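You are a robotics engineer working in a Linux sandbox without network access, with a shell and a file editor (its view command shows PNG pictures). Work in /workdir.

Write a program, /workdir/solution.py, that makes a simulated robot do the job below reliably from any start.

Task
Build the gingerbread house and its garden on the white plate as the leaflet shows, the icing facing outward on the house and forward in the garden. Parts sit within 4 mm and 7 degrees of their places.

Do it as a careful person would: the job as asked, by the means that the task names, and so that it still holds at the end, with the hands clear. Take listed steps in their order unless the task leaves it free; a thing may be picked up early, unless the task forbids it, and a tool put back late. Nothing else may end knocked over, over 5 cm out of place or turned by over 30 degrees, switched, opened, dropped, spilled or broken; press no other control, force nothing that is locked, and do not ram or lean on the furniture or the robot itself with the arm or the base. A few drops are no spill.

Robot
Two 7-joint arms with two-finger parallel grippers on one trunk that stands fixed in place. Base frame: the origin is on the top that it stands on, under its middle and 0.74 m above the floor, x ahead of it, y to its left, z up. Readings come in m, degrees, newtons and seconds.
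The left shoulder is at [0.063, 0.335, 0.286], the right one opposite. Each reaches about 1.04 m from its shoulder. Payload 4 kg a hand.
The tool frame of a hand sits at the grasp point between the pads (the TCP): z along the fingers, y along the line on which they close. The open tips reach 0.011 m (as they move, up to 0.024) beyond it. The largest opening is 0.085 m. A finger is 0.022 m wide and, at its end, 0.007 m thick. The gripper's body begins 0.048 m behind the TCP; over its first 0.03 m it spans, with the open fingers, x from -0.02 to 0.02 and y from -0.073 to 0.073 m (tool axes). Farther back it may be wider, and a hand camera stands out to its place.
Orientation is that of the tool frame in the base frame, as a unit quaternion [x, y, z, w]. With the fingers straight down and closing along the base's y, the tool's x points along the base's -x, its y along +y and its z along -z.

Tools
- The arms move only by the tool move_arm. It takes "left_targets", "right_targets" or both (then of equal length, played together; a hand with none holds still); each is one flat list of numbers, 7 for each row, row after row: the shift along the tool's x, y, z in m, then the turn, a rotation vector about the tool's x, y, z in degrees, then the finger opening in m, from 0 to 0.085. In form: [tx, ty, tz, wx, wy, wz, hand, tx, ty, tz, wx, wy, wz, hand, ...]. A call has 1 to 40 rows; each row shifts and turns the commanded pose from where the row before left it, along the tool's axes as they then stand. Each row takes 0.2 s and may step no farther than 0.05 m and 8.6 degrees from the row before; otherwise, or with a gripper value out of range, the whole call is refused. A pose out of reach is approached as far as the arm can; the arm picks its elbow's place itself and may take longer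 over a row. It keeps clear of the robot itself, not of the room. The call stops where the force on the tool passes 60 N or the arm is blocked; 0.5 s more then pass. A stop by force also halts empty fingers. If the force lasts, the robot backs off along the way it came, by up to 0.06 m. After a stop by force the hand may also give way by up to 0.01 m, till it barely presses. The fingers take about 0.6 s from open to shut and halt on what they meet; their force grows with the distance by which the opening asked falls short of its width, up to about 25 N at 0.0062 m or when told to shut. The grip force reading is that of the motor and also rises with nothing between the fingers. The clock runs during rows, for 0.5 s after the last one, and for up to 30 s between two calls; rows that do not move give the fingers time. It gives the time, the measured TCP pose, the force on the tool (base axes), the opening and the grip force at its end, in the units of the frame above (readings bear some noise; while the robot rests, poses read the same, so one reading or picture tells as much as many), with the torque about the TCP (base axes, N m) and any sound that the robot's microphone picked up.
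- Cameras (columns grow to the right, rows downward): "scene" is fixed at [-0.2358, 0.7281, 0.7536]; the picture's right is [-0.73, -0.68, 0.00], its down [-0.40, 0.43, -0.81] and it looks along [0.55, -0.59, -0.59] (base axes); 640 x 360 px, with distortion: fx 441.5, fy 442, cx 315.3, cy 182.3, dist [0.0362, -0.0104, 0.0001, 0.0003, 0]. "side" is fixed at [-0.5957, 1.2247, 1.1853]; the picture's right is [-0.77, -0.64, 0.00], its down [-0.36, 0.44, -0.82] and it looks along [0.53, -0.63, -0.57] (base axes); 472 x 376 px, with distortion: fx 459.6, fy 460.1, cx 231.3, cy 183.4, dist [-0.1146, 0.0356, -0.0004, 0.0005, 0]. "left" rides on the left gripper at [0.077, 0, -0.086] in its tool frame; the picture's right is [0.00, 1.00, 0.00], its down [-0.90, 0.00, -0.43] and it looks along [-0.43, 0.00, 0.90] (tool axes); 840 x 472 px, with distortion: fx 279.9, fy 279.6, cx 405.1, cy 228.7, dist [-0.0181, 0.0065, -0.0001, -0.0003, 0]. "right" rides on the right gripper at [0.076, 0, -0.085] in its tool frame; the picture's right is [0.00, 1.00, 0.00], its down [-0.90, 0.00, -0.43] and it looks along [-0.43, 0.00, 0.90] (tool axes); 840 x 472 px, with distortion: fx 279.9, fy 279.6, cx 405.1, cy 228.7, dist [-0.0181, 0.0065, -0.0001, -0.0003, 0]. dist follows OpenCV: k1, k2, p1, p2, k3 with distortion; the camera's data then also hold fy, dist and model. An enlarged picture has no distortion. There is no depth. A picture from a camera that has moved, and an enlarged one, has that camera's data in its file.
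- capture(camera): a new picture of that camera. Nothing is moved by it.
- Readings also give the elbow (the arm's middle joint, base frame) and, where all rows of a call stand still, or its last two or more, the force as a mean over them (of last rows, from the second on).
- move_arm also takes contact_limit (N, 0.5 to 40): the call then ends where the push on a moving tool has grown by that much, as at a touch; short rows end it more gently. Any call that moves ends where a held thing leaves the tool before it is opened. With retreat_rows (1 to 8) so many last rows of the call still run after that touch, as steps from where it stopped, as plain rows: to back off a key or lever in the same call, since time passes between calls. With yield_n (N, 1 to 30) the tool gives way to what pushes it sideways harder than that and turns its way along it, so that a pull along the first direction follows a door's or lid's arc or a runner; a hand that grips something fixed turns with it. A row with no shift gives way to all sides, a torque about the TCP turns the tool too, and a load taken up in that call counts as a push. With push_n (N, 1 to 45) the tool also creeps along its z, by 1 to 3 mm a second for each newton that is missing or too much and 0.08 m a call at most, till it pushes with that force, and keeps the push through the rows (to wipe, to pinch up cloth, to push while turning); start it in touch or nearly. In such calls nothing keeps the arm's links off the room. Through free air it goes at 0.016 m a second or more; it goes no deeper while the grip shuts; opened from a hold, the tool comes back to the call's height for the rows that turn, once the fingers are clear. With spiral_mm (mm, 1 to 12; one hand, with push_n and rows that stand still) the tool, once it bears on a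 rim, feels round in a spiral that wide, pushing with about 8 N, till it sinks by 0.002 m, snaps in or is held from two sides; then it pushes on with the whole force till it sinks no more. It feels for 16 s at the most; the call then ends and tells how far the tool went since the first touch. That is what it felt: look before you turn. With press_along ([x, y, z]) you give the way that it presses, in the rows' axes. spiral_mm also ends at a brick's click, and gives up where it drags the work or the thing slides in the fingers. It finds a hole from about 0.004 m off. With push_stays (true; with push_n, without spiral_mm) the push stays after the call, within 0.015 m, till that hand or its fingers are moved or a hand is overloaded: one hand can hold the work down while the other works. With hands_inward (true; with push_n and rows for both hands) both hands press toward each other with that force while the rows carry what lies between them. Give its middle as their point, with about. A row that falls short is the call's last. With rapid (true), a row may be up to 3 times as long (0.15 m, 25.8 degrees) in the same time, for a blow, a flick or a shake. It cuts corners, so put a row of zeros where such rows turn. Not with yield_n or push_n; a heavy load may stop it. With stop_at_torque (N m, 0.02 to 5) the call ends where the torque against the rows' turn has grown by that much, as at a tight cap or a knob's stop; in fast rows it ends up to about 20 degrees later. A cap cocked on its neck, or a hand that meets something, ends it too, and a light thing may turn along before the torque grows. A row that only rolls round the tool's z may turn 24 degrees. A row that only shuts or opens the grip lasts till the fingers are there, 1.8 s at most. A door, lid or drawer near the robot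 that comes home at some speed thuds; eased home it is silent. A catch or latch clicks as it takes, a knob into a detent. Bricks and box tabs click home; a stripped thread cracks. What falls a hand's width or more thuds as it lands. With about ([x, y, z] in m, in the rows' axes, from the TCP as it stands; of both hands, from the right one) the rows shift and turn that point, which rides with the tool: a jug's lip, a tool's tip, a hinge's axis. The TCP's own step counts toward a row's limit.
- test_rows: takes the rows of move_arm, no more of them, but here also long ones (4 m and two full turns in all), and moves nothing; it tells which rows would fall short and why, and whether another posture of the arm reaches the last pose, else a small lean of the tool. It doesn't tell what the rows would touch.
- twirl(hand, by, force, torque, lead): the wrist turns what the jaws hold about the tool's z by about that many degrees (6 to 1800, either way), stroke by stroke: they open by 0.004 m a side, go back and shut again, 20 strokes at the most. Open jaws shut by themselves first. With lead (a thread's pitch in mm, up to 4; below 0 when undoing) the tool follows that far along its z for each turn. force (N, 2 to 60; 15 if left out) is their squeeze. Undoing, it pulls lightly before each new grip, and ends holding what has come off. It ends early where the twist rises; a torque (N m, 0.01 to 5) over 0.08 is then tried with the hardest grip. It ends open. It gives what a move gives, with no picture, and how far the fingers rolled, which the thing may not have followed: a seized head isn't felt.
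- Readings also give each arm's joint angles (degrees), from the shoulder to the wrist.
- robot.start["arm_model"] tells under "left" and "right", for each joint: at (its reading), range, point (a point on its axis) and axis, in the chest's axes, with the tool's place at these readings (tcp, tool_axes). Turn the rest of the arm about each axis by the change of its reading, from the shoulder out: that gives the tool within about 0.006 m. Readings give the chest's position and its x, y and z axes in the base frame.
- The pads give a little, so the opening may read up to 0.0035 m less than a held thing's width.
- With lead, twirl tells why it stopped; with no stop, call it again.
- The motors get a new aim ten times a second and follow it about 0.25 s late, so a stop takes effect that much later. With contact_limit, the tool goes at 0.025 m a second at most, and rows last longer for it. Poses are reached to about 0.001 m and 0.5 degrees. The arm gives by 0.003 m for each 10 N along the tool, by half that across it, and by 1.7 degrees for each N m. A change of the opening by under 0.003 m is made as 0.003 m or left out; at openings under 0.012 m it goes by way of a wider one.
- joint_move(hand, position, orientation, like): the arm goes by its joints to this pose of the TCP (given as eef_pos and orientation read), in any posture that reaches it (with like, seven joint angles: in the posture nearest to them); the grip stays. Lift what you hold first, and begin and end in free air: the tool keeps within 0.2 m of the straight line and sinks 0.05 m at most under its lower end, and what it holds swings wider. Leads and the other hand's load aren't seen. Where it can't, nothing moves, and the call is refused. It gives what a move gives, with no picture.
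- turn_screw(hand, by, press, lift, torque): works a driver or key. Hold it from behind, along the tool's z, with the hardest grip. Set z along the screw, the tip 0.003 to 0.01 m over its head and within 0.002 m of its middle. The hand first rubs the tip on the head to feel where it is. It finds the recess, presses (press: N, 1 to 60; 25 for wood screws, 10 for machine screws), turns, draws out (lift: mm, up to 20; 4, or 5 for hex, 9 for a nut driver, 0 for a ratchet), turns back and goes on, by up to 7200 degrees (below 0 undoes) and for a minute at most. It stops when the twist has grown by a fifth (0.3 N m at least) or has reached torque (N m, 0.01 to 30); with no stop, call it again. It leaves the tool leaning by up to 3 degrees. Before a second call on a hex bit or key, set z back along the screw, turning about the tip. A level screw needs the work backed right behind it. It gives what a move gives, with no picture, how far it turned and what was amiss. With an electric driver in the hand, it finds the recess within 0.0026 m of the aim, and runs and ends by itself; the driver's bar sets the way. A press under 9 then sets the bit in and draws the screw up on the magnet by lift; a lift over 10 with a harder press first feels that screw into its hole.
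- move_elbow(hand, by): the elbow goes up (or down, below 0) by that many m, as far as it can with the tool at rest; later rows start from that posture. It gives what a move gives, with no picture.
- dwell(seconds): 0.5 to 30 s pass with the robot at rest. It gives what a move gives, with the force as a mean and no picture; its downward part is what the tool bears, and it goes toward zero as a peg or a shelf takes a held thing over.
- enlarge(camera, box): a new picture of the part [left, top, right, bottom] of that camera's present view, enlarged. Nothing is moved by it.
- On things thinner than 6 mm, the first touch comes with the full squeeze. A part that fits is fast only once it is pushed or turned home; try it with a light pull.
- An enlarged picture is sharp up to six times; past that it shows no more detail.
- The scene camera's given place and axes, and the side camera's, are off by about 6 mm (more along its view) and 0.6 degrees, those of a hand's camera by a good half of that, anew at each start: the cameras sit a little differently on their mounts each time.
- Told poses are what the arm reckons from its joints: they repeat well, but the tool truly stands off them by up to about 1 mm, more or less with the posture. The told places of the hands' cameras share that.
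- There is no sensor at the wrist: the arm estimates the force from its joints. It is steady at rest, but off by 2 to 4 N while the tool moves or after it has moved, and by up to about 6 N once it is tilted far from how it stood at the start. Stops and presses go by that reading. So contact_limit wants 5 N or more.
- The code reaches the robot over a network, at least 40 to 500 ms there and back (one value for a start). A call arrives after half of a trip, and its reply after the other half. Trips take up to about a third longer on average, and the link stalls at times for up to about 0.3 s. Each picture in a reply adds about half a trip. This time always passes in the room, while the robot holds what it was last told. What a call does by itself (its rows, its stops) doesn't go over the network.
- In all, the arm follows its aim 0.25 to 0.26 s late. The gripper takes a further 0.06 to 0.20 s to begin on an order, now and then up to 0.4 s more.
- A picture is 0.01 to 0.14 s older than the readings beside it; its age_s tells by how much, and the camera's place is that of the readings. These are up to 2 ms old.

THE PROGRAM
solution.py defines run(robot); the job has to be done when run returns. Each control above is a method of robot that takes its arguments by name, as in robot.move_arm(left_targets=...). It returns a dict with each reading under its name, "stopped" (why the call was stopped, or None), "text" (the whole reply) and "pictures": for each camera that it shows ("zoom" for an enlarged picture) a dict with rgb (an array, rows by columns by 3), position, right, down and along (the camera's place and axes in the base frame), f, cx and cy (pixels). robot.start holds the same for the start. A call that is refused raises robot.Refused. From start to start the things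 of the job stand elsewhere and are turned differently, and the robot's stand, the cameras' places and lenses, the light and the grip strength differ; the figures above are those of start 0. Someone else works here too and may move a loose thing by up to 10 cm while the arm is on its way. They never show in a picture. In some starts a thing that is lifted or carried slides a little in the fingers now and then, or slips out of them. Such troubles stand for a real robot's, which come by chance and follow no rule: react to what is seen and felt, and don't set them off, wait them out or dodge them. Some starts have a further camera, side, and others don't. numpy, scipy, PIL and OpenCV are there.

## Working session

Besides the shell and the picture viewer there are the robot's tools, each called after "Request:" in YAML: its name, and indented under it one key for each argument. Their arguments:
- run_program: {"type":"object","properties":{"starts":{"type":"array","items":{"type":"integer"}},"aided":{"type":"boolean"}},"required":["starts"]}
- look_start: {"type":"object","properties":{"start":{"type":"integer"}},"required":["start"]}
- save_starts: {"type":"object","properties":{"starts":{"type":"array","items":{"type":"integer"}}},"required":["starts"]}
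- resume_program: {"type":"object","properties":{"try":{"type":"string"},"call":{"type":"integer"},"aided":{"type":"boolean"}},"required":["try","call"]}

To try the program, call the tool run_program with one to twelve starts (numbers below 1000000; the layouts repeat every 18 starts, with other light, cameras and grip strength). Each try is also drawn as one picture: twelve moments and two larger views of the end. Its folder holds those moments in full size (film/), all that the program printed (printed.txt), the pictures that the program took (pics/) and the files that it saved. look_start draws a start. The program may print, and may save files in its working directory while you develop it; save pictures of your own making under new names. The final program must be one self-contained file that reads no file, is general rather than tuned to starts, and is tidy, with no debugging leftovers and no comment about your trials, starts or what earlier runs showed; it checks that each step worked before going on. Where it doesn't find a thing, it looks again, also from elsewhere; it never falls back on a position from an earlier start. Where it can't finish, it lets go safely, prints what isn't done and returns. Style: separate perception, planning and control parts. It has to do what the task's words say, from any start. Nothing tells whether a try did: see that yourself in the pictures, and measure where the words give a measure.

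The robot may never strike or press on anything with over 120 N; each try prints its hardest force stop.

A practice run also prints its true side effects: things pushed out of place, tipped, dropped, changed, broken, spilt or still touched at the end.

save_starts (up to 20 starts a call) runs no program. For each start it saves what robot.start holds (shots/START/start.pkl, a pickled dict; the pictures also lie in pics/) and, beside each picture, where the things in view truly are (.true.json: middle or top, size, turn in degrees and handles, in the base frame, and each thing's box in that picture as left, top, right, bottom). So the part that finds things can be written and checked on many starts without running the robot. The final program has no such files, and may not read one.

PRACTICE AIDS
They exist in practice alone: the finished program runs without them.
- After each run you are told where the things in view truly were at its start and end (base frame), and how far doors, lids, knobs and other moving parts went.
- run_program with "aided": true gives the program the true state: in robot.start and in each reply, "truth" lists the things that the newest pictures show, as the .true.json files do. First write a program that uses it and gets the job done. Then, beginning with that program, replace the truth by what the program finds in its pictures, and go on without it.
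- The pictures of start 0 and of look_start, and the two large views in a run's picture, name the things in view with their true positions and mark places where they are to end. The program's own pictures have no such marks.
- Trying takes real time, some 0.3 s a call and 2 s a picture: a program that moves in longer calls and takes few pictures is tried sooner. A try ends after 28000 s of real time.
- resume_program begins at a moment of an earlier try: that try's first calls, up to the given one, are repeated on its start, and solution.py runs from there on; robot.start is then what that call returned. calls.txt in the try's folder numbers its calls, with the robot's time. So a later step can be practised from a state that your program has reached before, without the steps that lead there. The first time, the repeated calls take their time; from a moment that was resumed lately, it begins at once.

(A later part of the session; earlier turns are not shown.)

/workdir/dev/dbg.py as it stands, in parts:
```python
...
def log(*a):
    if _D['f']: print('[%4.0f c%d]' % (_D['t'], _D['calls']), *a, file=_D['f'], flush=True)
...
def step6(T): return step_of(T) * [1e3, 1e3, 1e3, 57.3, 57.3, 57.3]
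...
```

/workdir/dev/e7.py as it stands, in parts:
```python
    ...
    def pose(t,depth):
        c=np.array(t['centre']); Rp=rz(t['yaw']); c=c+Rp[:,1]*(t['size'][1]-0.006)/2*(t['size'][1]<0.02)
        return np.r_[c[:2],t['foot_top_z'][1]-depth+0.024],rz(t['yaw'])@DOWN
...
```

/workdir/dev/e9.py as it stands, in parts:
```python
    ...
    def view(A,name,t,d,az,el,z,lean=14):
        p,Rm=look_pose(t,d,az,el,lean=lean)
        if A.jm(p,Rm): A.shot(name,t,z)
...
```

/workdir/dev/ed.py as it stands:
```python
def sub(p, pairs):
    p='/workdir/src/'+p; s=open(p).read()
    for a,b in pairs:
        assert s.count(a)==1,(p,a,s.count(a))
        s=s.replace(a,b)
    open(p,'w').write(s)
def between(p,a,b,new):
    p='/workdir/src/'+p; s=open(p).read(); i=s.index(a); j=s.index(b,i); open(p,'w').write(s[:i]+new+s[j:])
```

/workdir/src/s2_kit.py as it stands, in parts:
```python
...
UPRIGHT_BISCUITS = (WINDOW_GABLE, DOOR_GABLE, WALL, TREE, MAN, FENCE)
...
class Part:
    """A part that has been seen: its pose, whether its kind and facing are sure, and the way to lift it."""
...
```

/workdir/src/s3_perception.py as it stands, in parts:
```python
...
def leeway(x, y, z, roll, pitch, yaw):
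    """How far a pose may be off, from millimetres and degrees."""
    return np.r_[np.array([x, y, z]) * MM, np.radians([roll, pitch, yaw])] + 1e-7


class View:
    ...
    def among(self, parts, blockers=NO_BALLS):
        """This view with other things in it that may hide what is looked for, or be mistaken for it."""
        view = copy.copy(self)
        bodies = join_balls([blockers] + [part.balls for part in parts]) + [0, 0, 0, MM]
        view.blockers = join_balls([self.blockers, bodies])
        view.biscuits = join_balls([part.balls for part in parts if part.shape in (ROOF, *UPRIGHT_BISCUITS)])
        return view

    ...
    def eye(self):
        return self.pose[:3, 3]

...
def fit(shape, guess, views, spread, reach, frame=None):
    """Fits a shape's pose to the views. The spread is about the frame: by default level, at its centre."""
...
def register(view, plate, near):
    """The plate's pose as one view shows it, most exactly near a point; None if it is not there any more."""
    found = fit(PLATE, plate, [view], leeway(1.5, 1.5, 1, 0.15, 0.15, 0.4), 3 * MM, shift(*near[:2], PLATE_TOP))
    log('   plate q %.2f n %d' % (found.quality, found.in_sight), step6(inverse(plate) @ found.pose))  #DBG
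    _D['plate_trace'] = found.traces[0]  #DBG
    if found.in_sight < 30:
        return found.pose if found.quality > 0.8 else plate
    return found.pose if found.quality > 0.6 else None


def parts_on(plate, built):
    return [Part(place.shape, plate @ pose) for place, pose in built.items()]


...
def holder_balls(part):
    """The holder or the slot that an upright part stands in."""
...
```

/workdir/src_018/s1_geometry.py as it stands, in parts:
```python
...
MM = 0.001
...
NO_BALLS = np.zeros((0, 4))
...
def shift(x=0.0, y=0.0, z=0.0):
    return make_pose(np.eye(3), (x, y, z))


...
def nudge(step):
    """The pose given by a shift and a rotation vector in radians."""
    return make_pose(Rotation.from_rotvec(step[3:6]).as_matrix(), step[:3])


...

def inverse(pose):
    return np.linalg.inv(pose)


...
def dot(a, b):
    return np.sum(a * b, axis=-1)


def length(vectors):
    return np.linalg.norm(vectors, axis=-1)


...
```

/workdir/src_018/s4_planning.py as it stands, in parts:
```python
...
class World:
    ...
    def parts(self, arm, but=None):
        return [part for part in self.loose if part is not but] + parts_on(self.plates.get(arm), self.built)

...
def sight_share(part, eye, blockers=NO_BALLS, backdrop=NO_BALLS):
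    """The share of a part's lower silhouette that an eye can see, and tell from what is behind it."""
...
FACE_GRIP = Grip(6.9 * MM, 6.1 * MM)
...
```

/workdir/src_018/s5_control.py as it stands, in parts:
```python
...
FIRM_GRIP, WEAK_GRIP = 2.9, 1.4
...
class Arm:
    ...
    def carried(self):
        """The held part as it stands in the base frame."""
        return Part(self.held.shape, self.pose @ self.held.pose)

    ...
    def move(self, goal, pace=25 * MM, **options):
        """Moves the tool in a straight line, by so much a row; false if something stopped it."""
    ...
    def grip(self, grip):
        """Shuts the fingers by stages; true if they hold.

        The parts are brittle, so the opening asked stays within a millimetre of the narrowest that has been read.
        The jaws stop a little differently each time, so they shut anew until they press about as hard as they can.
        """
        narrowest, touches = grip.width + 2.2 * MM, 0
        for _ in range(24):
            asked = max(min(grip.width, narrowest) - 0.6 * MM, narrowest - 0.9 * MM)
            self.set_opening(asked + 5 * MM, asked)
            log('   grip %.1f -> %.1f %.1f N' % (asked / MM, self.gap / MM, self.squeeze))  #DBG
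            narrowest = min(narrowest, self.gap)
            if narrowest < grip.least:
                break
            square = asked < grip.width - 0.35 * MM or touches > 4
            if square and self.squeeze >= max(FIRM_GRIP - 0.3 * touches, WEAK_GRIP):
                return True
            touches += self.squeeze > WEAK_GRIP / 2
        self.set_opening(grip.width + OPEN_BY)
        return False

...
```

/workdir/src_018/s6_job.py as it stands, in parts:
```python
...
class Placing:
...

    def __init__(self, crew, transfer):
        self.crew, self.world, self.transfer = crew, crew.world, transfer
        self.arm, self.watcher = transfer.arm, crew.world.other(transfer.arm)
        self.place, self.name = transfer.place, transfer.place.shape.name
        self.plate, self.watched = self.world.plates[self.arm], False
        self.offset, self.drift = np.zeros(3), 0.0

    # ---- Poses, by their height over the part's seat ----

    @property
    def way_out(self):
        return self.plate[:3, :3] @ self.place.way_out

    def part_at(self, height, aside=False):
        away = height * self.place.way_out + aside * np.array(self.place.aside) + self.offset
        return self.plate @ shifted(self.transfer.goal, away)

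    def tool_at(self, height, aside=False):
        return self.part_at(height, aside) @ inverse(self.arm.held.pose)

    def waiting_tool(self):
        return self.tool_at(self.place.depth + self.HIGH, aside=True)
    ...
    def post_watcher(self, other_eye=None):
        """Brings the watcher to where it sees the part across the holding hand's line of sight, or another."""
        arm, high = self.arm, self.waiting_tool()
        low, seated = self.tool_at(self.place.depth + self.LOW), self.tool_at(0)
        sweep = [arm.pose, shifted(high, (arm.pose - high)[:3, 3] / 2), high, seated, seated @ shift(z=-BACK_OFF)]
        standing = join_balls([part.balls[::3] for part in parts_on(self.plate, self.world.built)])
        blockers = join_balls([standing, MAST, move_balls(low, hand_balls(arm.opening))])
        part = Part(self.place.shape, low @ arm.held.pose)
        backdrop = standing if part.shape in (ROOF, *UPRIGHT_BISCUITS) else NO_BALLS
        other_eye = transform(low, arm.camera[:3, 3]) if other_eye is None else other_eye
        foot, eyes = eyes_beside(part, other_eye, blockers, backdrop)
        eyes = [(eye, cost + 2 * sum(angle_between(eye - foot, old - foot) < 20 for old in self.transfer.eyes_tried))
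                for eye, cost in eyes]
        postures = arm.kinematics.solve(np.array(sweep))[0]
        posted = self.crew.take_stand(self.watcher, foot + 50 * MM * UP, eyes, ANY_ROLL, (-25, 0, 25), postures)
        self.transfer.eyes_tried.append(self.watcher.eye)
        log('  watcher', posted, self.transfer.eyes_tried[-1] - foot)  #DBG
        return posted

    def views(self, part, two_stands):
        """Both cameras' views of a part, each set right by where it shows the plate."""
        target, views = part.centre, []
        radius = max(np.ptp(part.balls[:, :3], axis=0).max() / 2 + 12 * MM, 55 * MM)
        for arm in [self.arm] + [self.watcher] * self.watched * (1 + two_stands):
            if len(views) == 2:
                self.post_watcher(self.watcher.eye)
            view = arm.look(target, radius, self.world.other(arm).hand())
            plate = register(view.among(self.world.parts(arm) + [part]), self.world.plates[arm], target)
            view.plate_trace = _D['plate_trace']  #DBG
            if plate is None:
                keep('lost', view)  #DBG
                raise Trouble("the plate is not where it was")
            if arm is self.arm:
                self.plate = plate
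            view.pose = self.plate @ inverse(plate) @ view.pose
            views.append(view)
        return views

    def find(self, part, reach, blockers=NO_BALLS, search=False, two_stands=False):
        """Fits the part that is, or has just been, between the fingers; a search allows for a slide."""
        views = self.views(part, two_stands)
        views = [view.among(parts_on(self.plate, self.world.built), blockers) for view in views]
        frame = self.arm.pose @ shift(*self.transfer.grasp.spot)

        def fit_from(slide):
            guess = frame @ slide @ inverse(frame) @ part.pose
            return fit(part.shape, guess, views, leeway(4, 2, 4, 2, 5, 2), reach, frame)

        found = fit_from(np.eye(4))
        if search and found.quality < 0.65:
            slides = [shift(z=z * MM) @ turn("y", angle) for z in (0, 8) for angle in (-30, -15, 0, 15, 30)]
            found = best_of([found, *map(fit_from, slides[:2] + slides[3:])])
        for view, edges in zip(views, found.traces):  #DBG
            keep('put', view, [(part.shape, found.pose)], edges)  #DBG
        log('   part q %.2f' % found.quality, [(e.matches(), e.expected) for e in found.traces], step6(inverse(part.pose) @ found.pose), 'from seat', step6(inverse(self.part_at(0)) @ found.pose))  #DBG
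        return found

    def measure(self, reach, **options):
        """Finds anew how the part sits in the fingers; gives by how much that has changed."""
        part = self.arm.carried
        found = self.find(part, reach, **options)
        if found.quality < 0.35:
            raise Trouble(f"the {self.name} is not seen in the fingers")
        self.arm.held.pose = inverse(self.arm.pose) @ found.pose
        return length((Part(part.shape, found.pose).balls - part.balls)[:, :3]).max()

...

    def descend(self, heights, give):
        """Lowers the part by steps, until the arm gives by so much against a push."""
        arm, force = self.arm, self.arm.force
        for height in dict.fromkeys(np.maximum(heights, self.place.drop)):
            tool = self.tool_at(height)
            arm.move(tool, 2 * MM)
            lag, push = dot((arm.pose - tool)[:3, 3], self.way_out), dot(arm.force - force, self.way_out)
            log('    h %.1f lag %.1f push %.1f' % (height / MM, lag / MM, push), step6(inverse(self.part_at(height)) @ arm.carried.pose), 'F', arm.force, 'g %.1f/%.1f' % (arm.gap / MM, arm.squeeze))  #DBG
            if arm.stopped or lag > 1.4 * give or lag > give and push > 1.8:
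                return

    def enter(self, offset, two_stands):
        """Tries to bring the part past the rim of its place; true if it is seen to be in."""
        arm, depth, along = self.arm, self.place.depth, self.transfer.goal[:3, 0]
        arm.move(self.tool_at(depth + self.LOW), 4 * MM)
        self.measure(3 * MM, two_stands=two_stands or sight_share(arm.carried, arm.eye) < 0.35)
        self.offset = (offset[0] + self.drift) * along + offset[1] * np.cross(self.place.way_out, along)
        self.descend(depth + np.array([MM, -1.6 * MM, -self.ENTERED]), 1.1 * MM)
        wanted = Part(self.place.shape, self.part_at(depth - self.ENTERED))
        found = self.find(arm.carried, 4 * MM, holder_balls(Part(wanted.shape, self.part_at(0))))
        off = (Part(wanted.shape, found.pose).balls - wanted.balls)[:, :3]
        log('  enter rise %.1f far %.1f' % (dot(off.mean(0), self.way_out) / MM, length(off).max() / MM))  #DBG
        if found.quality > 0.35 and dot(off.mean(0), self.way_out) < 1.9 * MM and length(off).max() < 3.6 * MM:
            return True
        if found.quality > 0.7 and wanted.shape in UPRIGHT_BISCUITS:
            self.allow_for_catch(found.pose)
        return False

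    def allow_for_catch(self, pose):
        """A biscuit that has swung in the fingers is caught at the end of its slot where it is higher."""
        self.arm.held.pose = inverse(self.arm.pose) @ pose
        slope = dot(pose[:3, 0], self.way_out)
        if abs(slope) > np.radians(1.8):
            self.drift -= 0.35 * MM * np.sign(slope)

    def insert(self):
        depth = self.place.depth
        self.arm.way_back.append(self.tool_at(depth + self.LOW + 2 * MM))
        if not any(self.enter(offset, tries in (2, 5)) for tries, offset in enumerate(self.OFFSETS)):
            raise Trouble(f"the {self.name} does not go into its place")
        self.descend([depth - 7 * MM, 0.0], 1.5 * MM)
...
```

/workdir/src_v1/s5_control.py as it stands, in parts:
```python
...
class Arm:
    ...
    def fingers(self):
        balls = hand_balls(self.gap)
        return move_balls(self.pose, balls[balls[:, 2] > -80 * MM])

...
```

```bash
cd /workdir/dev; grep -c "watcher False" ../runs/01[78]_*/log.txt | grep -v ":0"; grep -h -o "g [0-9.]*/[0-9.]*" ../runs/01[78]_*/log.txt | awk -F'[ /]' '{print $3}' | sort -n | head -20 | tr '\n' ' '; grep -h "lifted gap" ../runs/01[78]_*/log.txt | awk '{print $NF}' | sort -n | head -12 | tr '\n' ' '; grep -h "STOPPED\|TEXT" ../runs/0*/log.txt | cut -c12-200 | sed 's/^[^]]*\] *//' | sed 's/[-0-9.]\+/N/g' | sort | uniq -c | sort -rn | head -20; python3 - <<'EOF'
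from ed import *
sub('s1_geometry.py',[('''def inverse(pose):''','''def squared(pose, pivot):
    """The pose turned about a point until its y axis lies along that of its parent frame."""
    tilt = np.cross(pose[:3, 1] * np.sign(pose[1, 1]), [0, 1, 0])
    return shift(*pivot) @ nudge(np.r_[0, 0, 0, tilt]) @ shift(*-pivot) @ pose


def inverse(pose):''')])
sub('s3_perception.py',[('return found.pose if found.quality > 0.6 else None','return found.pose if found.quality > 0.5 else None')])
sub('s5_control.py',[('''        narrowest, touches = grip.width + 2.2 * MM, 0
        for _ in range(24):
            asked = max(min(grip.width, narrowest) - 0.6 * MM, narrowest - 0.9 * MM)
''','''        narrowest, touches, misses = grip.width + 2.2 * MM, 0, 0
        for _ in range(24):
            asked = max(min(grip.width, narrowest) - (0.6 + 0.1 * (misses // 2)) * MM, narrowest - 0.9 * MM)
'''),('''            narrowest = min(narrowest, self.gap)
            if narrowest < grip.least:''','''            touched = self.squeeze > WEAK_GRIP / 2
            misses = 0 if self.gap < narrowest else misses + (not touched)
            narrowest = min(narrowest, self.gap)
            if narrowest < grip.least:'''),('touches += self.squeeze > WEAK_GRIP / 2','touches += touched')])
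sub('s6_job.py',[
('''        self.plate, self.watched = self.world.plates[self.arm], False
''','''        self.plates, self.watched = dict(self.world.plates), False
'''),
('''    # ---- Poses, by their height over the part's seat ----

''','''    # ---- Poses, by their height over the part's seat ----

    @property
    def plate(self):
        return self.plates[self.arm]

'''),
('''        self.transfer.eyes_tried.append(self.watcher.eye)
''','''        self.transfer.eyes_tried.append(self.watcher.eye)
        self.plates[self.watcher] = self.world.plates[self.watcher]
'''),
('''    def views(self, part, two_stands):
        """Both cameras' views of a part, each set right by where it shows the plate."""
''','''    def views(self, part, across):
        """Both cameras' views of a part, each set right by where it shows the plate.

        If an eye is given to look across, the watcher moves on and adds a view from a second stand.
        """
'''),
('''[self.watcher] * self.watched * (1 + two_stands):
            if len(views) == 2:
                self.post_watcher(self.watcher.eye)
''','''[self.watcher] * self.watched * (1 if across is None else 2):
            if len(views) == 2:
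                self.post_watcher(across)
'''),
('''self.world.parts(arm) + [part]), self.world.plates[arm], target)''','''self.world.parts(arm) + [part]), self.plates[arm], target)'''),
('''            if arm is self.arm:
                self.plate = plate
''','''            self.plates[arm] = plate
'''),
])
between('s6_job.py','    def find(self, part, reach','        found = fit_from(np.eye(4))','''    def find(self, part, reach, blockers=NO_BALLS, flat=False, search=False, across=None):
        """Fits the part that is, or has just been, between the fingers.

        A part that hangs flat between the pads is square to them. A search allows for a slide.
        """
        views = [view.among(parts_on(self.plate, self.world.built), blockers) for view in self.views(part, across)]
        frame, askew = self.arm.pose @ shift(*self.transfer.grasp.spot), 0.22 if flat else 2
        local = inverse(frame) @ part.pose

        def fit_from(slide):
            guess = frame @ slide @ (squared(local) if flat else local)
            return fit(part.shape, guess, views, leeway(4, 2, 4, askew, 5, askew), reach, frame)

''')
sub('s1_geometry.py',[('''def squared(pose, pivot):
    """The pose turned about a point until its y axis lies along that of its parent frame."""
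    tilt = np.cross(pose[:3, 1] * np.sign(pose[1, 1]), [0, 1, 0])
    return shift(*pivot) @ nudge(np.r_[0, 0, 0, tilt]) @ shift(*-pivot) @ pose
''','''def squared(pose):
    """The pose turned about its parent frame's origin until their y axes are parallel; for small angles."""
    return nudge(np.r_[0, 0, 0, np.cross(pose[:3, 1] * np.sign(pose[1, 1]), [0, 1, 0])]) @ pose
''')])
sub('s6_job.py',[
('found = self.find(part, reach, **options)','found = self.find(part, reach, flat=self.transfer.grasp.grip is FACE_GRIP, **options)'),
])
between('s6_job.py','    def descend(self, heights, give):','    def allow_for_catch','''    def descend(self, heights, give):
        """Lowers the part by steps, until the arm's lag and the push that it feels come to so much give."""
        arm, force = self.arm, self.arm.force
        for height in dict.fromkeys(np.maximum(heights, self.place.drop)):
            tool = self.tool_at(height)
            arm.move(tool, 2 * MM)
            lag, push = dot((arm.pose - tool)[:3, 3], self.way_out), dot(arm.force - force, self.way_out)
            log('    h %.1f lag %.1f push %.1f' % (height / MM, lag / MM, push), step6(inverse(self.part_at(height)) @ arm.carried.pose), 'F', arm.force, 'g %.1f/%.1f' % (arm.gap / MM, arm.squeeze))  #DBG
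            if arm.stopped or lag > give / 3 and lag + GIVE_PER_NEWTON * push > give:
                return

    def line_up(self, second_opinion):
        """Hangs the part just above its place and measures it there."""
        arm = self.arm
        for _ in range(3):
            arm.move(self.tool_at(self.place.depth + self.LOW), 4 * MM)
            blind = sight_share(arm.carried, arm.eye) < 0.35
            across = self.watcher.eye if blind else arm.eye if second_opinion else None
            if self.measure(3 * MM, across=across) < 2.5 * MM:
                return

    def enter(self, offset):
        """Tries to bring the part past the rim of its place; true if it is seen to be in, else it is lifted again."""
        arm, depth, along = self.arm, self.place.depth, self.transfer.goal[:3, 0]
        above = arm.aim
        self.offset = (offset[0] + self.drift) * along + offset[1] * np.cross(self.place.way_out, along)
        self.descend([depth + MM], 2.2 * MM)
        self.descend([depth - 1.6 * MM, depth - self.ENTERED], 1.3 * MM)
        wanted = Part(self.place.shape, self.part_at(depth - self.ENTERED))
        found = self.find(arm.carried, 4 * MM, holder_balls(Part(wanted.shape, self.part_at(0))))
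        off = (Part(wanted.shape, found.pose).balls - wanted.balls)[:, :3]
        log('  enter rise %.1f far %.1f' % (dot(off.mean(0), self.way_out) / MM, length(off).max() / MM))  #DBG
        if found.quality > 0.35 and dot(off.mean(0), self.way_out) < 1.9 * MM and length(off).max() < 3.6 * MM:
            return True
        if found.quality > 0.7 and wanted.shape in UPRIGHT_BISCUITS:
            self.allow_for_catch(found.pose)
        arm.move(above, 4 * MM)
        return False

''')
EOF
grep -n "def insert" -A8 ../src/s6_job.py
```

```text
0.2 0.5 0.5 0.6 0.7 0.7 0.8 0.9 0.9 1.0 1.0 1.0 1.1 1.1 1.1 1.1 1.1 1.1 1.2 1.2 0.5 0.8 1.0 1.2 1.3 1.3 1.3 1.4 1.4 1.4 1.4 1.4      16 
      1  STOPPED right stopped in row N (right hand): the force on the tool changed by as much as was asked; the commanded pose now lies on the row's line, as far along as the tool got [N N  
416:    def insert(self):
417-        depth = self.place.depth
418-        self.arm.way_back.append(self.tool_at(depth + self.LOW + 2 * MM))
419-        if not any(self.enter(offset, tries in (2, 5)) for tries, offset in enumerate(self.OFFSETS)):
420-            raise Trouble(f"the {self.name} does not go into its place")
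421-        self.descend([depth - 7 * MM, 0.0], 1.5 * MM)
422-
423-    def let_go(self):
424-        """Releases the part and backs off; true if the part is then seen in its place."""
```

```bash
cd /workdir && wc -l src/* && cat src/s6_job.py
```

```text
  129 src/s1_geometry.py
  275 src/s2_kit.py
  433 src/s3_perception.py
  461 src/s4_planning.py
  178 src/s5_control.py
  560 src/s6_job.py
 2036 total
# ==================================================================================================
# The job
# ==================================================================================================

PLATE_SPOTS = np.array([(0.28, -0.02, 0.0), (0.3, 0.2, 0.0), (0.3, -0.25, 0.0), (0.45, 0.0, 0.0)])
TRAY_SPOTS = np.array([(0.3, -0.34, 0.03), (0.3, 0.31, 0.03)])
SEARCH_SPOTS = np.vstack([PLATE_SPOTS, [(0.3, -0.52, 0.0), (0.3, 0.52, 0.0)], TRAY_SPOTS])
ANY_ROLL = (0, 90, 180, 270)


class Crew:
    """The two arms and what they know: moves them about without collisions, and looks for things."""

    def __init__(self, robot):
        self.arms = [Arm(robot, side) for side in ("right", "left")]
        self.world = World(self.arms)

    def nearest_arm(self, point):
        return min(self.arms, key=lambda arm: (bool(arm.held), length(arm.kinematics.shoulder - point)))

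    # ---- Getting about ----

    def try_to_go(self, arm, posture):
        if np.degrees(np.abs(posture - arm.joints).max()) < 1.5:
            return True
        for refused in range(4):
            routes = plan_routes(arm.kinematics, arm.joints, posture, arm.in_tool(), self.world.obstacles(arm))
            route = next(itertools.islice(routes, refused, None), None)
            if route is None or arm.follow(route):
                return route is not None
        return False

    def go_above(self, arm, tool):
        """Brings a hand to free air above a pose, with the other arm out of the way."""
        self.park(self.world.other(arm))
        postures, margins = arm.kinematics.solve(aloft(tool, arm.in_tool())[None])
        if margins[0] < 0 or not self.try_to_go(arm, postures[0]):
            raise Trouble(f"the {arm.side} arm has no free way")

    def try_to_park(self, arm):
        return self.try_to_go(arm, np.r_[REST[:6], arm.joints[6]])

    def park(self, arm):
        if not self.try_to_park(arm):
            raise Trouble(f"the {arm.side} arm has no free way to its rest")

    def retreat(self):
        """Brings both arms from wherever they are to their rests."""
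        for arm in self.arms:
            arm.withdraw()
        for arm in [arm for arm in self.arms if not self.try_to_park(arm)]:
            self.park(arm)

    def take_stand(self, arm, target, eyes, rolls, squints=(0,), other_postures=None):
        """Brings an arm's camera to the best of the eyes that it can reach."""
        if arm.opening < WIDE_OPEN and not arm.held:
            arm.set_opening(WIDE_OPEN)
        obstacles = self.world.obstacles(arm, other_postures=other_postures)
        postures = itertools.islice(plan_views(arm, target, eyes, rolls, squints, obstacles), 12)
        return any(self.try_to_go(arm, posture) for posture in postures)

    def views_of(self, arm, target, stands, distance, radius):
        """Views of a target from about each stand: an azimuth, an elevation and the camera's possible rolls."""
        other, views = self.world.other(arm), []
        self.park(other)
        for azimuth, elevation, rolls in stands:
            if self.take_stand(arm, target, eyes_near(target, azimuth, elevation, distance), rolls):
                views.append(arm.look(target, radius, join_balls([other.balls(), MAST])))
                keep('view', views[-1])  #DBG
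        return views

    def views_around(self, arm, target, distance, radius, elevation=58, azimuths=(140, 90, 0)):
        side = np.sign(arm.kinematics.shoulder[1])
        stands = [(-azimuth * side, elevation, ANY_ROLL) for azimuth in azimuths]
        return self.views_of(arm, target, stands, distance, radius)

    # ---- The plate ----

    def search_plate(self):
        """The plate's pose and the arm that has seen it."""
        known = [plate[:3, 3] for plate in self.world.plates.values()][:1]
        for spot, arm in itertools.product([*known, *PLATE_SPOTS], self.arms[::-1]):
            for view in self.views_of(arm, spot, [(180, 80, ANY_ROLL)], 0.45, 0.24) if not arm.held else []:
                found = find_plate(view, spot, self.world.built)
                log('plate', found.pose[:3, 3] / MM, yaw_of(found.pose), found.quality)  #DBG
                if found.quality > 0.6:
                    return found.pose, arm
        raise Trouble("the plate was not found")

    def locate_plate(self):
        """Finds the plate and, the first time, how each hand's camera really sits."""
        plate, arm = self.search_plate()
        plates = self.world.plates
        if plates:
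            moved = plate @ inverse(plates[arm])
            plates.update({arm: moved @ plates[arm] for arm in self.arms})
        else:
            plates.update({arm: self.calibrate_on(plate, arm) for arm in self.arms[::-1]})

    def calibrate_on(self, plate, arm):
        side = np.sign(arm.kinematics.shoulder[1])
        stands = [(azimuth * side, 62, [roll * side]) for azimuth, roll in ((130, 0), (90, 90), (20, 180), (60, 270))]
        views = self.views_of(arm, plate[:3, 3], stands, 0.33, 0.14)
        if len(views) > 2:
            correction, found = calibrate(views, plate)
            log('cal', arm.side, len(views), found.pose[:3, 3] / MM, yaw_of(found.pose), found.quality, step6(correction))  #DBG
            if found.quality > 0.8:
                arm.correction = correction
                return found.pose
        raise Trouble("the plate could not be measured")

    # ---- The parts ----

    def survey(self, spot, distance=0.42, radius=0.21):
        """Looks at a spot from three sides: forgets the loose parts that are gone and finds those that lack."""
        world, arm = self.world, self.nearest_arm(spot)
        views = self.views_around(arm, spot, distance, radius)
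        if len(views) < 2:
            return views
        for part in list(world.loose):
            found = refit(part, views, world.parts(arm, part), 2 * MM)
            if sum(edges.expected > 20 for edges in found.traces) > 1:
                log('   again', part.shape.name, 'q %.2f' % found.quality, step6(inverse(part.pose) @ found.pose))  #DBG
                part.pose = found.pose
                if found.quality < GOOD_FIT or not part.sure:
                    world.loose.remove(part)
        found = find_parts(views, spot, world.lacking(), world.parts(arm))
        world.loose += found
        for part in found:
            self.make_out(part, views)
            world.loose.remove(part)
            world.adopt(arm, part)
            if part.centre[0] < 0.5:
                world.far_edge = max(world.far_edge, part.balls[:, 0].max())
        report_parts(found)  #DBG
        return views

    def make_out(self, part, views):
        """Finds out which way a biscuit faces, looking at both its faces if the views don't tell."""
        arm = self.nearest_arm(part.centre)
        others = self.world.parts(arm, part)
        known = identify(part, views, others)
        if known is None:
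            facing = np.degrees(np.arctan2(part.pose[1, 1], part.pose[0, 1]))
            stands = [(facing + about, 48, ANY_ROLL) for about in (0, 180)]
            log('closer look at', part.shape.name)  #DBG
            known = identify(part, self.views_of(arm, part.centre, stands, 0.33, 0.08), others)
        part.sure = known is not None
        if known:
            part.shape, part.pose = known.shape, known.pose

    def take_stock(self):
        """Surveys both trays, and then the rest of the table for as long as a part is lacking."""
        for spot in TRAY_SPOTS:
            self.survey(spot)
        for spot in SEARCH_SPOTS:
            if self.world.lacking():
                self.survey(spot)

    def parts_for(self, place):
        parts = [part for part in self.world.loose if part.shape is place.shape and part.sure]
        if not parts:
            raise Trouble(f"no {place.shape.name} was found")
        return parts

    def inspect(self, places):
        """Looks at built parts from several sides; gives what is seen of those that are not in their places."""
        world = self.world
        arm = self.nearest_arm(world.plates[self.arms[0]][:3, 3])
        plate, amiss = world.plates[arm], {}
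        views = self.views_around(arm, plate[:3, 3] + 40 * MM * UP, 0.36, 0.17, 52, (180, 100, 0, -80))
        for view in views:
            seen = register(view.among(world.parts(arm)), plate, plate[:3, 3])
            if seen is None:
                raise Trouble("the plate is not where it was")
            view.pose = plate @ inverse(seen) @ view.pose
        for place in places:
            others = parts_on(plate, {other: pose for other, pose in world.built.items() if other is not place})
            found = refit_built(place, world.built[place], plate, views, others)
            log('   inspect', place.shape.name, 'q %.2f n %d' % (found.quality, found.in_sight), step6(inverse(plate @ place.pose) @ found.pose))  #DBG
            if found.quality > 0.4 and place.holds(inverse(plate) @ found.pose):
                world.built[place] = inverse(plate) @ found.pose
            elif found.in_sight > 40:
                amiss[place] = Part(place.shape, found.pose, found.quality > GOOD_FIT, plate[:3, :3] @ place.way_out)
        for view in views: keep('inspect', view, [(p.shape, p.pose) for p in world.parts(arm)])  #DBG
        return amiss


class Pick:
    """Takes a part from where it stands."""

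    def __init__(self, crew, transfer):
        self.crew, self.world = crew, crew.world
        self.arm, self.part, self.grasp = transfer.arm, transfer.part, transfer.grasp
        self.views = []

    def tool(self, back=0.0):
        return self.part.pose @ self.grasp.tool @ shift(z=-back)

    def look(self, reach):
        arm, part = self.arm, self.part
        self.views.append(arm.look(part.centre, 0.08))
        found = refit(part, self.views, self.world.parts(arm, part), reach)
        latest = Fit(found.pose, found.traces[-1:])
        keep('pick', self.views[-1], [(part.shape, found.pose)], found.traces[-1])  #DBG
        log('  pick look q %.2f n %d' % (latest.quality, latest.in_sight), step6(inverse(part.pose) @ found.pose))  #DBG
        if latest.in_sight > 15 and latest.quality < 0.45:
            raise Trouble(f"the {part.shape.name} is not where it was")
        part.pose = found.pose

    def approach(self):
        arm = self.arm
        arm.set_opening(self.grasp.grip.width + OPEN_BY)
        self.crew.go_above(arm, self.tool(BACK_OFF))
        self.look(6 * MM)
        if not arm.advance(self.tool(BACK_OFF), 15 * MM):
            raise Trouble("the hand met something on its way down")
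        self.look(3 * MM)
        if not (arm.advance(self.tool(BACK_OFF - 12 * MM)) and arm.move(self.tool(), contact_limit=TOUCH)):
            if self.part.lies:
                self.world.clutter = join_balls([self.world.clutter, arm.hand(-15 * MM)])
            raise Trouble(f"the fingers met something beside the {self.part.shape.name}")
        log('  at grasp', step6(inverse(self.tool()) @ arm.pose))  #DBG

    def lift(self):
        arm, part, grasp = self.arm, self.part, self.grasp
        if not arm.grip(grasp.grip):
            raise Trouble(f"the fingers did not get hold of the {part.shape.name}")
        held = inverse(arm.pose) @ part.pose
        off_middle = transform(held @ grasp.tool, grasp.spot)[1]
        arm.held, arm.way_back = Part(part.shape, shifted(held, [0, -off_middle, 0])), []
        self.world.loose.remove(part)
        self.world.clutter = NO_BALLS
        if part.shape is ROOF and part.pose[2, 1] < -0.95:
            self.world.vacant.append(part.centre)
        arm.move(shifted(arm.aim, 16 * MM * part.way_out), 4 * MM)
        arm.withdraw()
        log('  lifted gap %.1f force %.1f' % (arm.gap / MM, arm.squeeze))  #DBG

    def perform(self):
        self.approach()
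        self.lift()


class Placing:
    """Brings a held part into its place on the plate, watched from the side by the other arm."""
    HIGH, LOW, ENTERED = 16 * MM, 3 * MM, 3.6 * MM
    OFFSETS = np.array([(0, 0), (0, 0), (0, 0), (0, 0.4), (0, -0.4), (0.5, 0), (-0.5, 0), (0, 0.8), (0, -0.8)]) * MM

    def __init__(self, crew, transfer):
        self.crew, self.world, self.transfer = crew, crew.world, transfer
        self.arm, self.watcher = transfer.arm, crew.world.other(transfer.arm)
        self.place, self.name = transfer.place, transfer.place.shape.name
        self.plates, self.watched = dict(self.world.plates), False
        self.offset, self.drift = np.zeros(3), 0.0

    # ---- Poses, by their height over the part's seat ----

    @property
    def plate(self):
        return self.plates[self.arm]

    @property
    def way_out(self):
        return self.plate[:3, :3] @ self.place.way_out

    def part_at(self, height, aside=False):
        away = height * self.place.way_out + aside * np.array(self.place.aside) + self.offset
        return self.plate @ shifted(self.transfer.goal, away)

    def tool_at(self, height, aside=False):
        return self.part_at(height, aside) @ inverse(self.arm.held.pose)

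    def waiting_tool(self):
        return self.tool_at(self.place.depth + self.HIGH, aside=True)

    # ---- Measuring ----

    def post_watcher(self, other_eye=None):
        """Brings the watcher to where it sees the part across the holding hand's line of sight, or another."""
        arm, high = self.arm, self.waiting_tool()
        low, seated = self.tool_at(self.place.depth + self.LOW), self.tool_at(0)
        sweep = [arm.pose, shifted(high, (arm.pose - high)[:3, 3] / 2), high, seated, seated @ shift(z=-BACK_OFF)]
        standing = join_balls([part.balls[::3] for part in parts_on(self.plate, self.world.built)])
        blockers = join_balls([standing, MAST, move_balls(low, hand_balls(arm.opening))])
        part = Part(self.place.shape, low @ arm.held.pose)
        backdrop = standing if part.shape in (ROOF, *UPRIGHT_BISCUITS) else NO_BALLS
        other_eye = transform(low, arm.camera[:3, 3]) if other_eye is None else other_eye
        foot, eyes = eyes_beside(part, other_eye, blockers, backdrop)
        eyes = [(eye, cost + 2 * sum(angle_between(eye - foot, old - foot) < 20 for old in self.transfer.eyes_tried))
                for eye, cost in eyes]
        postures = arm.kinematics.solve(np.array(sweep))[0]
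        posted = self.crew.take_stand(self.watcher, foot + 50 * MM * UP, eyes, ANY_ROLL, (-25, 0, 25), postures)
        self.transfer.eyes_tried.append(self.watcher.eye)
        self.plates[self.watcher] = self.world.plates[self.watcher]
        log('  watcher', posted, self.transfer.eyes_tried[-1] - foot)  #DBG
        return posted

    def views(self, part, across):
        """Both cameras' views of a part, each set right by where it shows the plate.

        If an eye is given to look across, the watcher moves on and adds a view from a second stand.
        """
        target, views = part.centre, []
        radius = max(np.ptp(part.balls[:, :3], axis=0).max() / 2 + 12 * MM, 55 * MM)
        for arm in [self.arm] + [self.watcher] * self.watched * (1 if across is None else 2):
            if len(views) == 2:
                self.post_watcher(across)
            view = arm.look(target, radius, self.world.other(arm).hand())
            plate = register(view.among(self.world.parts(arm) + [part]), self.plates[arm], target)
            view.plate_trace = _D['plate_trace']  #DBG
            if plate is None:
                keep('lost', view)  #DBG
                raise Trouble("the plate is not where it was")
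            self.plates[arm] = plate
            view.pose = self.plate @ inverse(plate) @ view.pose
            views.append(view)
        return views

    def find(self, part, reach, blockers=NO_BALLS, flat=False, search=False, across=None):
        """Fits the part that is, or has just been, between the fingers.

        A part that hangs flat between the pads is square to them. A search allows for a slide.
        """
        views = [view.among(parts_on(self.plate, self.world.built), blockers) for view in self.views(part, across)]
        frame, askew = self.arm.pose @ shift(*self.transfer.grasp.spot), 0.22 if flat else 2
        local = inverse(frame) @ part.pose

        def fit_from(slide):
            guess = frame @ slide @ (squared(local) if flat else local)
            return fit(part.shape, guess, views, leeway(4, 2, 4, askew, 5, askew), reach, frame)

        found = fit_from(np.eye(4))
        if search and found.quality < 0.65:
            slides = [shift(z=z * MM) @ turn("y", angle) for z in (0, 8) for angle in (-30, -15, 0, 15, 30)]
            found = best_of([found, *map(fit_from, slides[:2] + slides[3:])])
        for view, edges in zip(views, found.traces):  #DBG
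            keep('put', view, [(part.shape, found.pose)], edges)  #DBG
        log('   part q %.2f' % found.quality, [(e.matches(), e.expected) for e in found.traces], step6(inverse(part.pose) @ found.pose), 'from seat', step6(inverse(self.part_at(0)) @ found.pose))  #DBG
        return found

    def measure(self, reach, **options):
        """Finds anew how the part sits in the fingers; gives by how much that has changed."""
        part = self.arm.carried
        found = self.find(part, reach, flat=self.transfer.grasp.grip is FACE_GRIP, **options)
        if found.quality < 0.35:
            raise Trouble(f"the {self.name} is not seen in the fingers")
        self.arm.held.pose = inverse(self.arm.pose) @ found.pose
        return length((Part(part.shape, found.pose).balls - part.balls)[:, :3]).max()

    # ---- Moving ----

    def hover(self):
        for _ in range(3):
            self.crew.go_above(self.arm, self.waiting_tool())
            self.watched = self.post_watcher()
            if self.measure(8 * MM, search=True) < 12 * MM:
                return
        raise Trouble(f"the {self.name} does not keep still in the fingers")

    def lower(self):
        arm = self.arm
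        if not (arm.advance(shifted(self.waiting_tool(), 70 * MM * UP), 15 * MM)
                and arm.advance(self.waiting_tool(), contact_limit=TOUCH)):
            raise Trouble(f"the {self.name} met something on its way down")
        if self.measure(4 * MM, search=True) > 3 * MM:
            arm.move(self.waiting_tool(), 5 * MM)
        arm.advance(self.tool_at(self.place.depth + self.LOW + 2 * MM, aside=True), 5 * MM)

    def descend(self, heights, give):
        """Lowers the part by steps, until the arm's lag and the push that it feels come to so much give."""
        arm, force = self.arm, self.arm.force
        for height in dict.fromkeys(np.maximum(heights, self.place.drop)):
            tool = self.tool_at(height)
            arm.move(tool, 2 * MM)
            lag, push = dot((arm.pose - tool)[:3, 3], self.way_out), dot(arm.force - force, self.way_out)
            log('    h %.1f lag %.1f push %.1f' % (height / MM, lag / MM, push), step6(inverse(self.part_at(height)) @ arm.carried.pose), 'F', arm.force, 'g %.1f/%.1f' % (arm.gap / MM, arm.squeeze))  #DBG
            if arm.stopped or lag > give / 3 and lag + GIVE_PER_NEWTON * push > give:
                return

    def line_up(self, second_opinion):
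        """Hangs the part just above its place and measures it there."""
        arm = self.arm
        for _ in range(3):
            arm.move(self.tool_at(self.place.depth + self.LOW), 4 * MM)
            blind = sight_share(arm.carried, arm.eye) < 0.35
            across = self.watcher.eye if blind else arm.eye if second_opinion else None
            if self.measure(3 * MM, across=across) < 2.5 * MM:
                return

    def enter(self, offset):
        """Tries to bring the part past the rim of its place; true if it is seen to be in, else it is lifted again."""
        arm, depth, along = self.arm, self.place.depth, self.transfer.goal[:3, 0]
        above = arm.aim
        self.offset = (offset[0] + self.drift) * along + offset[1] * np.cross(self.place.way_out, along)
        self.descend([depth + MM], 2.2 * MM)
        self.descend([depth - 1.6 * MM, depth - self.ENTERED], 1.3 * MM)
        wanted = Part(self.place.shape, self.part_at(depth - self.ENTERED))
        found = self.find(arm.carried, 4 * MM, holder_balls(Part(wanted.shape, self.part_at(0))))
        off = (Part(wanted.shape, found.pose).balls - wanted.balls)[:, :3]
        log('  enter rise %.1f far %.1f' % (dot(off.mean(0), self.way_out) / MM, length(off).max() / MM))  #DBG
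        if found.quality > 0.35 and dot(off.mean(0), self.way_out) < 1.9 * MM and length(off).max() < 3.6 * MM:
            return True
        if found.quality > 0.7 and wanted.shape in UPRIGHT_BISCUITS:
            self.allow_for_catch(found.pose)
        arm.move(above, 4 * MM)
        return False

    def allow_for_catch(self, pose):
        """A biscuit that has swung in the fingers is caught at the end of its slot where it is higher."""
        self.arm.held.pose = inverse(self.arm.pose) @ pose
        slope = dot(pose[:3, 0], self.way_out)
        if abs(slope) > np.radians(1.8):
            self.drift -= 0.35 * MM * np.sign(slope)

    def insert(self):
        depth = self.place.depth
        self.arm.way_back.append(self.tool_at(depth + self.LOW + 2 * MM))
        if not any(self.enter(offset, tries in (2, 5)) for tries, offset in enumerate(self.OFFSETS)):
            raise Trouble(f"the {self.name} does not go into its place")
        self.descend([depth - 7 * MM, 0.0], 1.5 * MM)

    def let_go(self):
        """Releases the part and backs off; true if the part is then seen in its place."""
        arm, part = self.arm, self.arm.carried
        self.offset = np.zeros(3)
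        self.world.built[self.place] = inverse(self.plate) @ part.pose
        arm.way_back = [arm.aim @ shift(z=-BACK_OFF)]
        arm.release()
        arm.move(arm.way_back.pop(), 6 * MM)
        seated = self.world.built.pop(self.place)
        try:
            found = self.find(Part(part.shape, self.part_at(0)), 4 * MM, holder_balls(part))
            seated = inverse(self.plate) @ found.pose
        finally:
            self.world.built[self.place] = seated
        self.crew.try_to_park(self.watcher)
        arm.withdraw()
        return found.quality > 0.45 and self.place.holds(seated)

    def perform(self):
        self.hover()
        self.lower()
        self.insert()
        return self.let_go()


class Job:
    """Works through the leaflet. After a setback it backs off, looks at everything anew and carries on."""

    def __init__(self, robot):
        self.crew = Crew(robot)
        self.world, self.transfer = self.crew.world, None
        self.amiss = []

    def carry_on(self):
        self.crew.retreat()
        self.crew.locate_plate()
        if self.transfer and self.transfer.arm.held:
            self.deliver()
        self.transfer = None
        self.crew.take_stock()
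        for _ in range(2 * len(ALL_PLACES)):
            if self.world.open_places():
                self.transfer = self.plan(self.world.open_places())
                log('== %s by %s cost %.1f' % (self.transfer.part.shape.name, self.transfer.arm.side, self.transfer.cost))  #DBG
                Pick(self.crew, self.transfer).perform()
                self.deliver()
                save_state(self)  #DBG
            elif self.review(ALL_PLACES, fixed=BEARING_PLACES):
                return

    def plan(self, places):
        """The next transfer. A lying lollipop may have rolled, and may have to be laid elsewhere first."""
        crew, world, place = self.crew, self.world, places[0]
        if place.shape not in LOLLIPOPS or not crew.parts_for(place)[0].lies:
            alike = [other for other in places if other.shape is place.shape]
            transfer = plan_next(world, crew.parts_for(place), alike)
        else:
            views = crew.survey(crew.parts_for(place)[0].centre, 0.3, 0.11)
            part = crew.parts_for(place)[0]
            felt = world.clutter
            world.clutter = join_balls([felt, find_clutter(views, part, world.parts(crew.arms[0], part))])
            keep('clutter', views[-1], [(part.shape, part.pose)], dots=world.clutter[:, :3])  #DBG
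            transfer = plan_from_lying(world, part, place)
            if transfer is None:
                world.clutter = NO_BALLS
                transfer = plan_from_lying(world, part, place)
        if transfer is None:
            raise Trouble(f"no way was found to bring the {place.shape.name} to its place")
        return transfer

    def deliver(self):
        transfer = self.transfer
        if transfer.place not in ALL_PLACES:
            self.lay_down(transfer.goal)
        elif not Placing(self.crew, transfer).perform():
            self.review([transfer.place])
        self.transfer = None

    def lay_down(self, pose):
        arm = self.transfer.arm
        tool = pose @ inverse(arm.held.pose)
        self.crew.go_above(arm, tool)
        arm.advance(shifted(tool, 30 * MM * UP), 15 * MM)
        arm.move(tool, contact_limit=TOUCH)
        self.world.loose.append(arm.carried)
        arm.way_back = [arm.aim @ shift(z=-BACK_OFF)]
        arm.release()
        arm.withdraw()

    def review(self, places, fixed=()):
        """Inspects places and reopens those that are amiss, unless they are fixed; true if none is reopened."""
        amiss = self.crew.inspect(places)
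        self.amiss = [place for place in amiss if place in fixed]
        reopened = [place for place in amiss if place not in fixed]
        for place in reopened:
            log('REOPEN', place.shape.name)  #DBG
            del self.world.built[place]
            self.world.loose += [amiss[place]] * amiss[place].sure
        return not reopened

    def note_setback(self):
        if self.transfer:
            self.world.failed.append(self.transfer)

    def wind_up(self):
        """Puts back what is still held and takes the hands away."""
        self.crew.retreat()
        if self.transfer and self.transfer.arm.held:
            self.lay_down(self.transfer.part.pose)
            self.crew.retreat()

    def undone(self):
        return [place.shape.name for place in ALL_PLACES if place not in self.world.built or place in self.amiss]


def run(robot):
    begin(robot)  #DBG
    job = Job(robot)
    restore(job)  #DBG
    setbacks = Counter()
    while max(setbacks.values(), default=0) < 7 and setbacks.total() < 25:
        try:
            job.carry_on()
            break
        except (Trouble, robot.Refused) as trouble:
            print("Setback:", trouble)
            log('TROUBLE', trouble)  #DBG
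            setbacks[len(job.world.built)] += 1
            job.note_setback()
            if give_up(setbacks): break  #DBG
    for _ in range(3):
        try:
            job.wind_up()
            break
        except (Trouble, robot.Refused) as trouble:
            print("Setback while winding up:", trouble)
    print("Not done: " + ", ".join(job.undone()) if job.undone() else "The house and its garden are built.")
    log('END', job.undone())  #DBG
```

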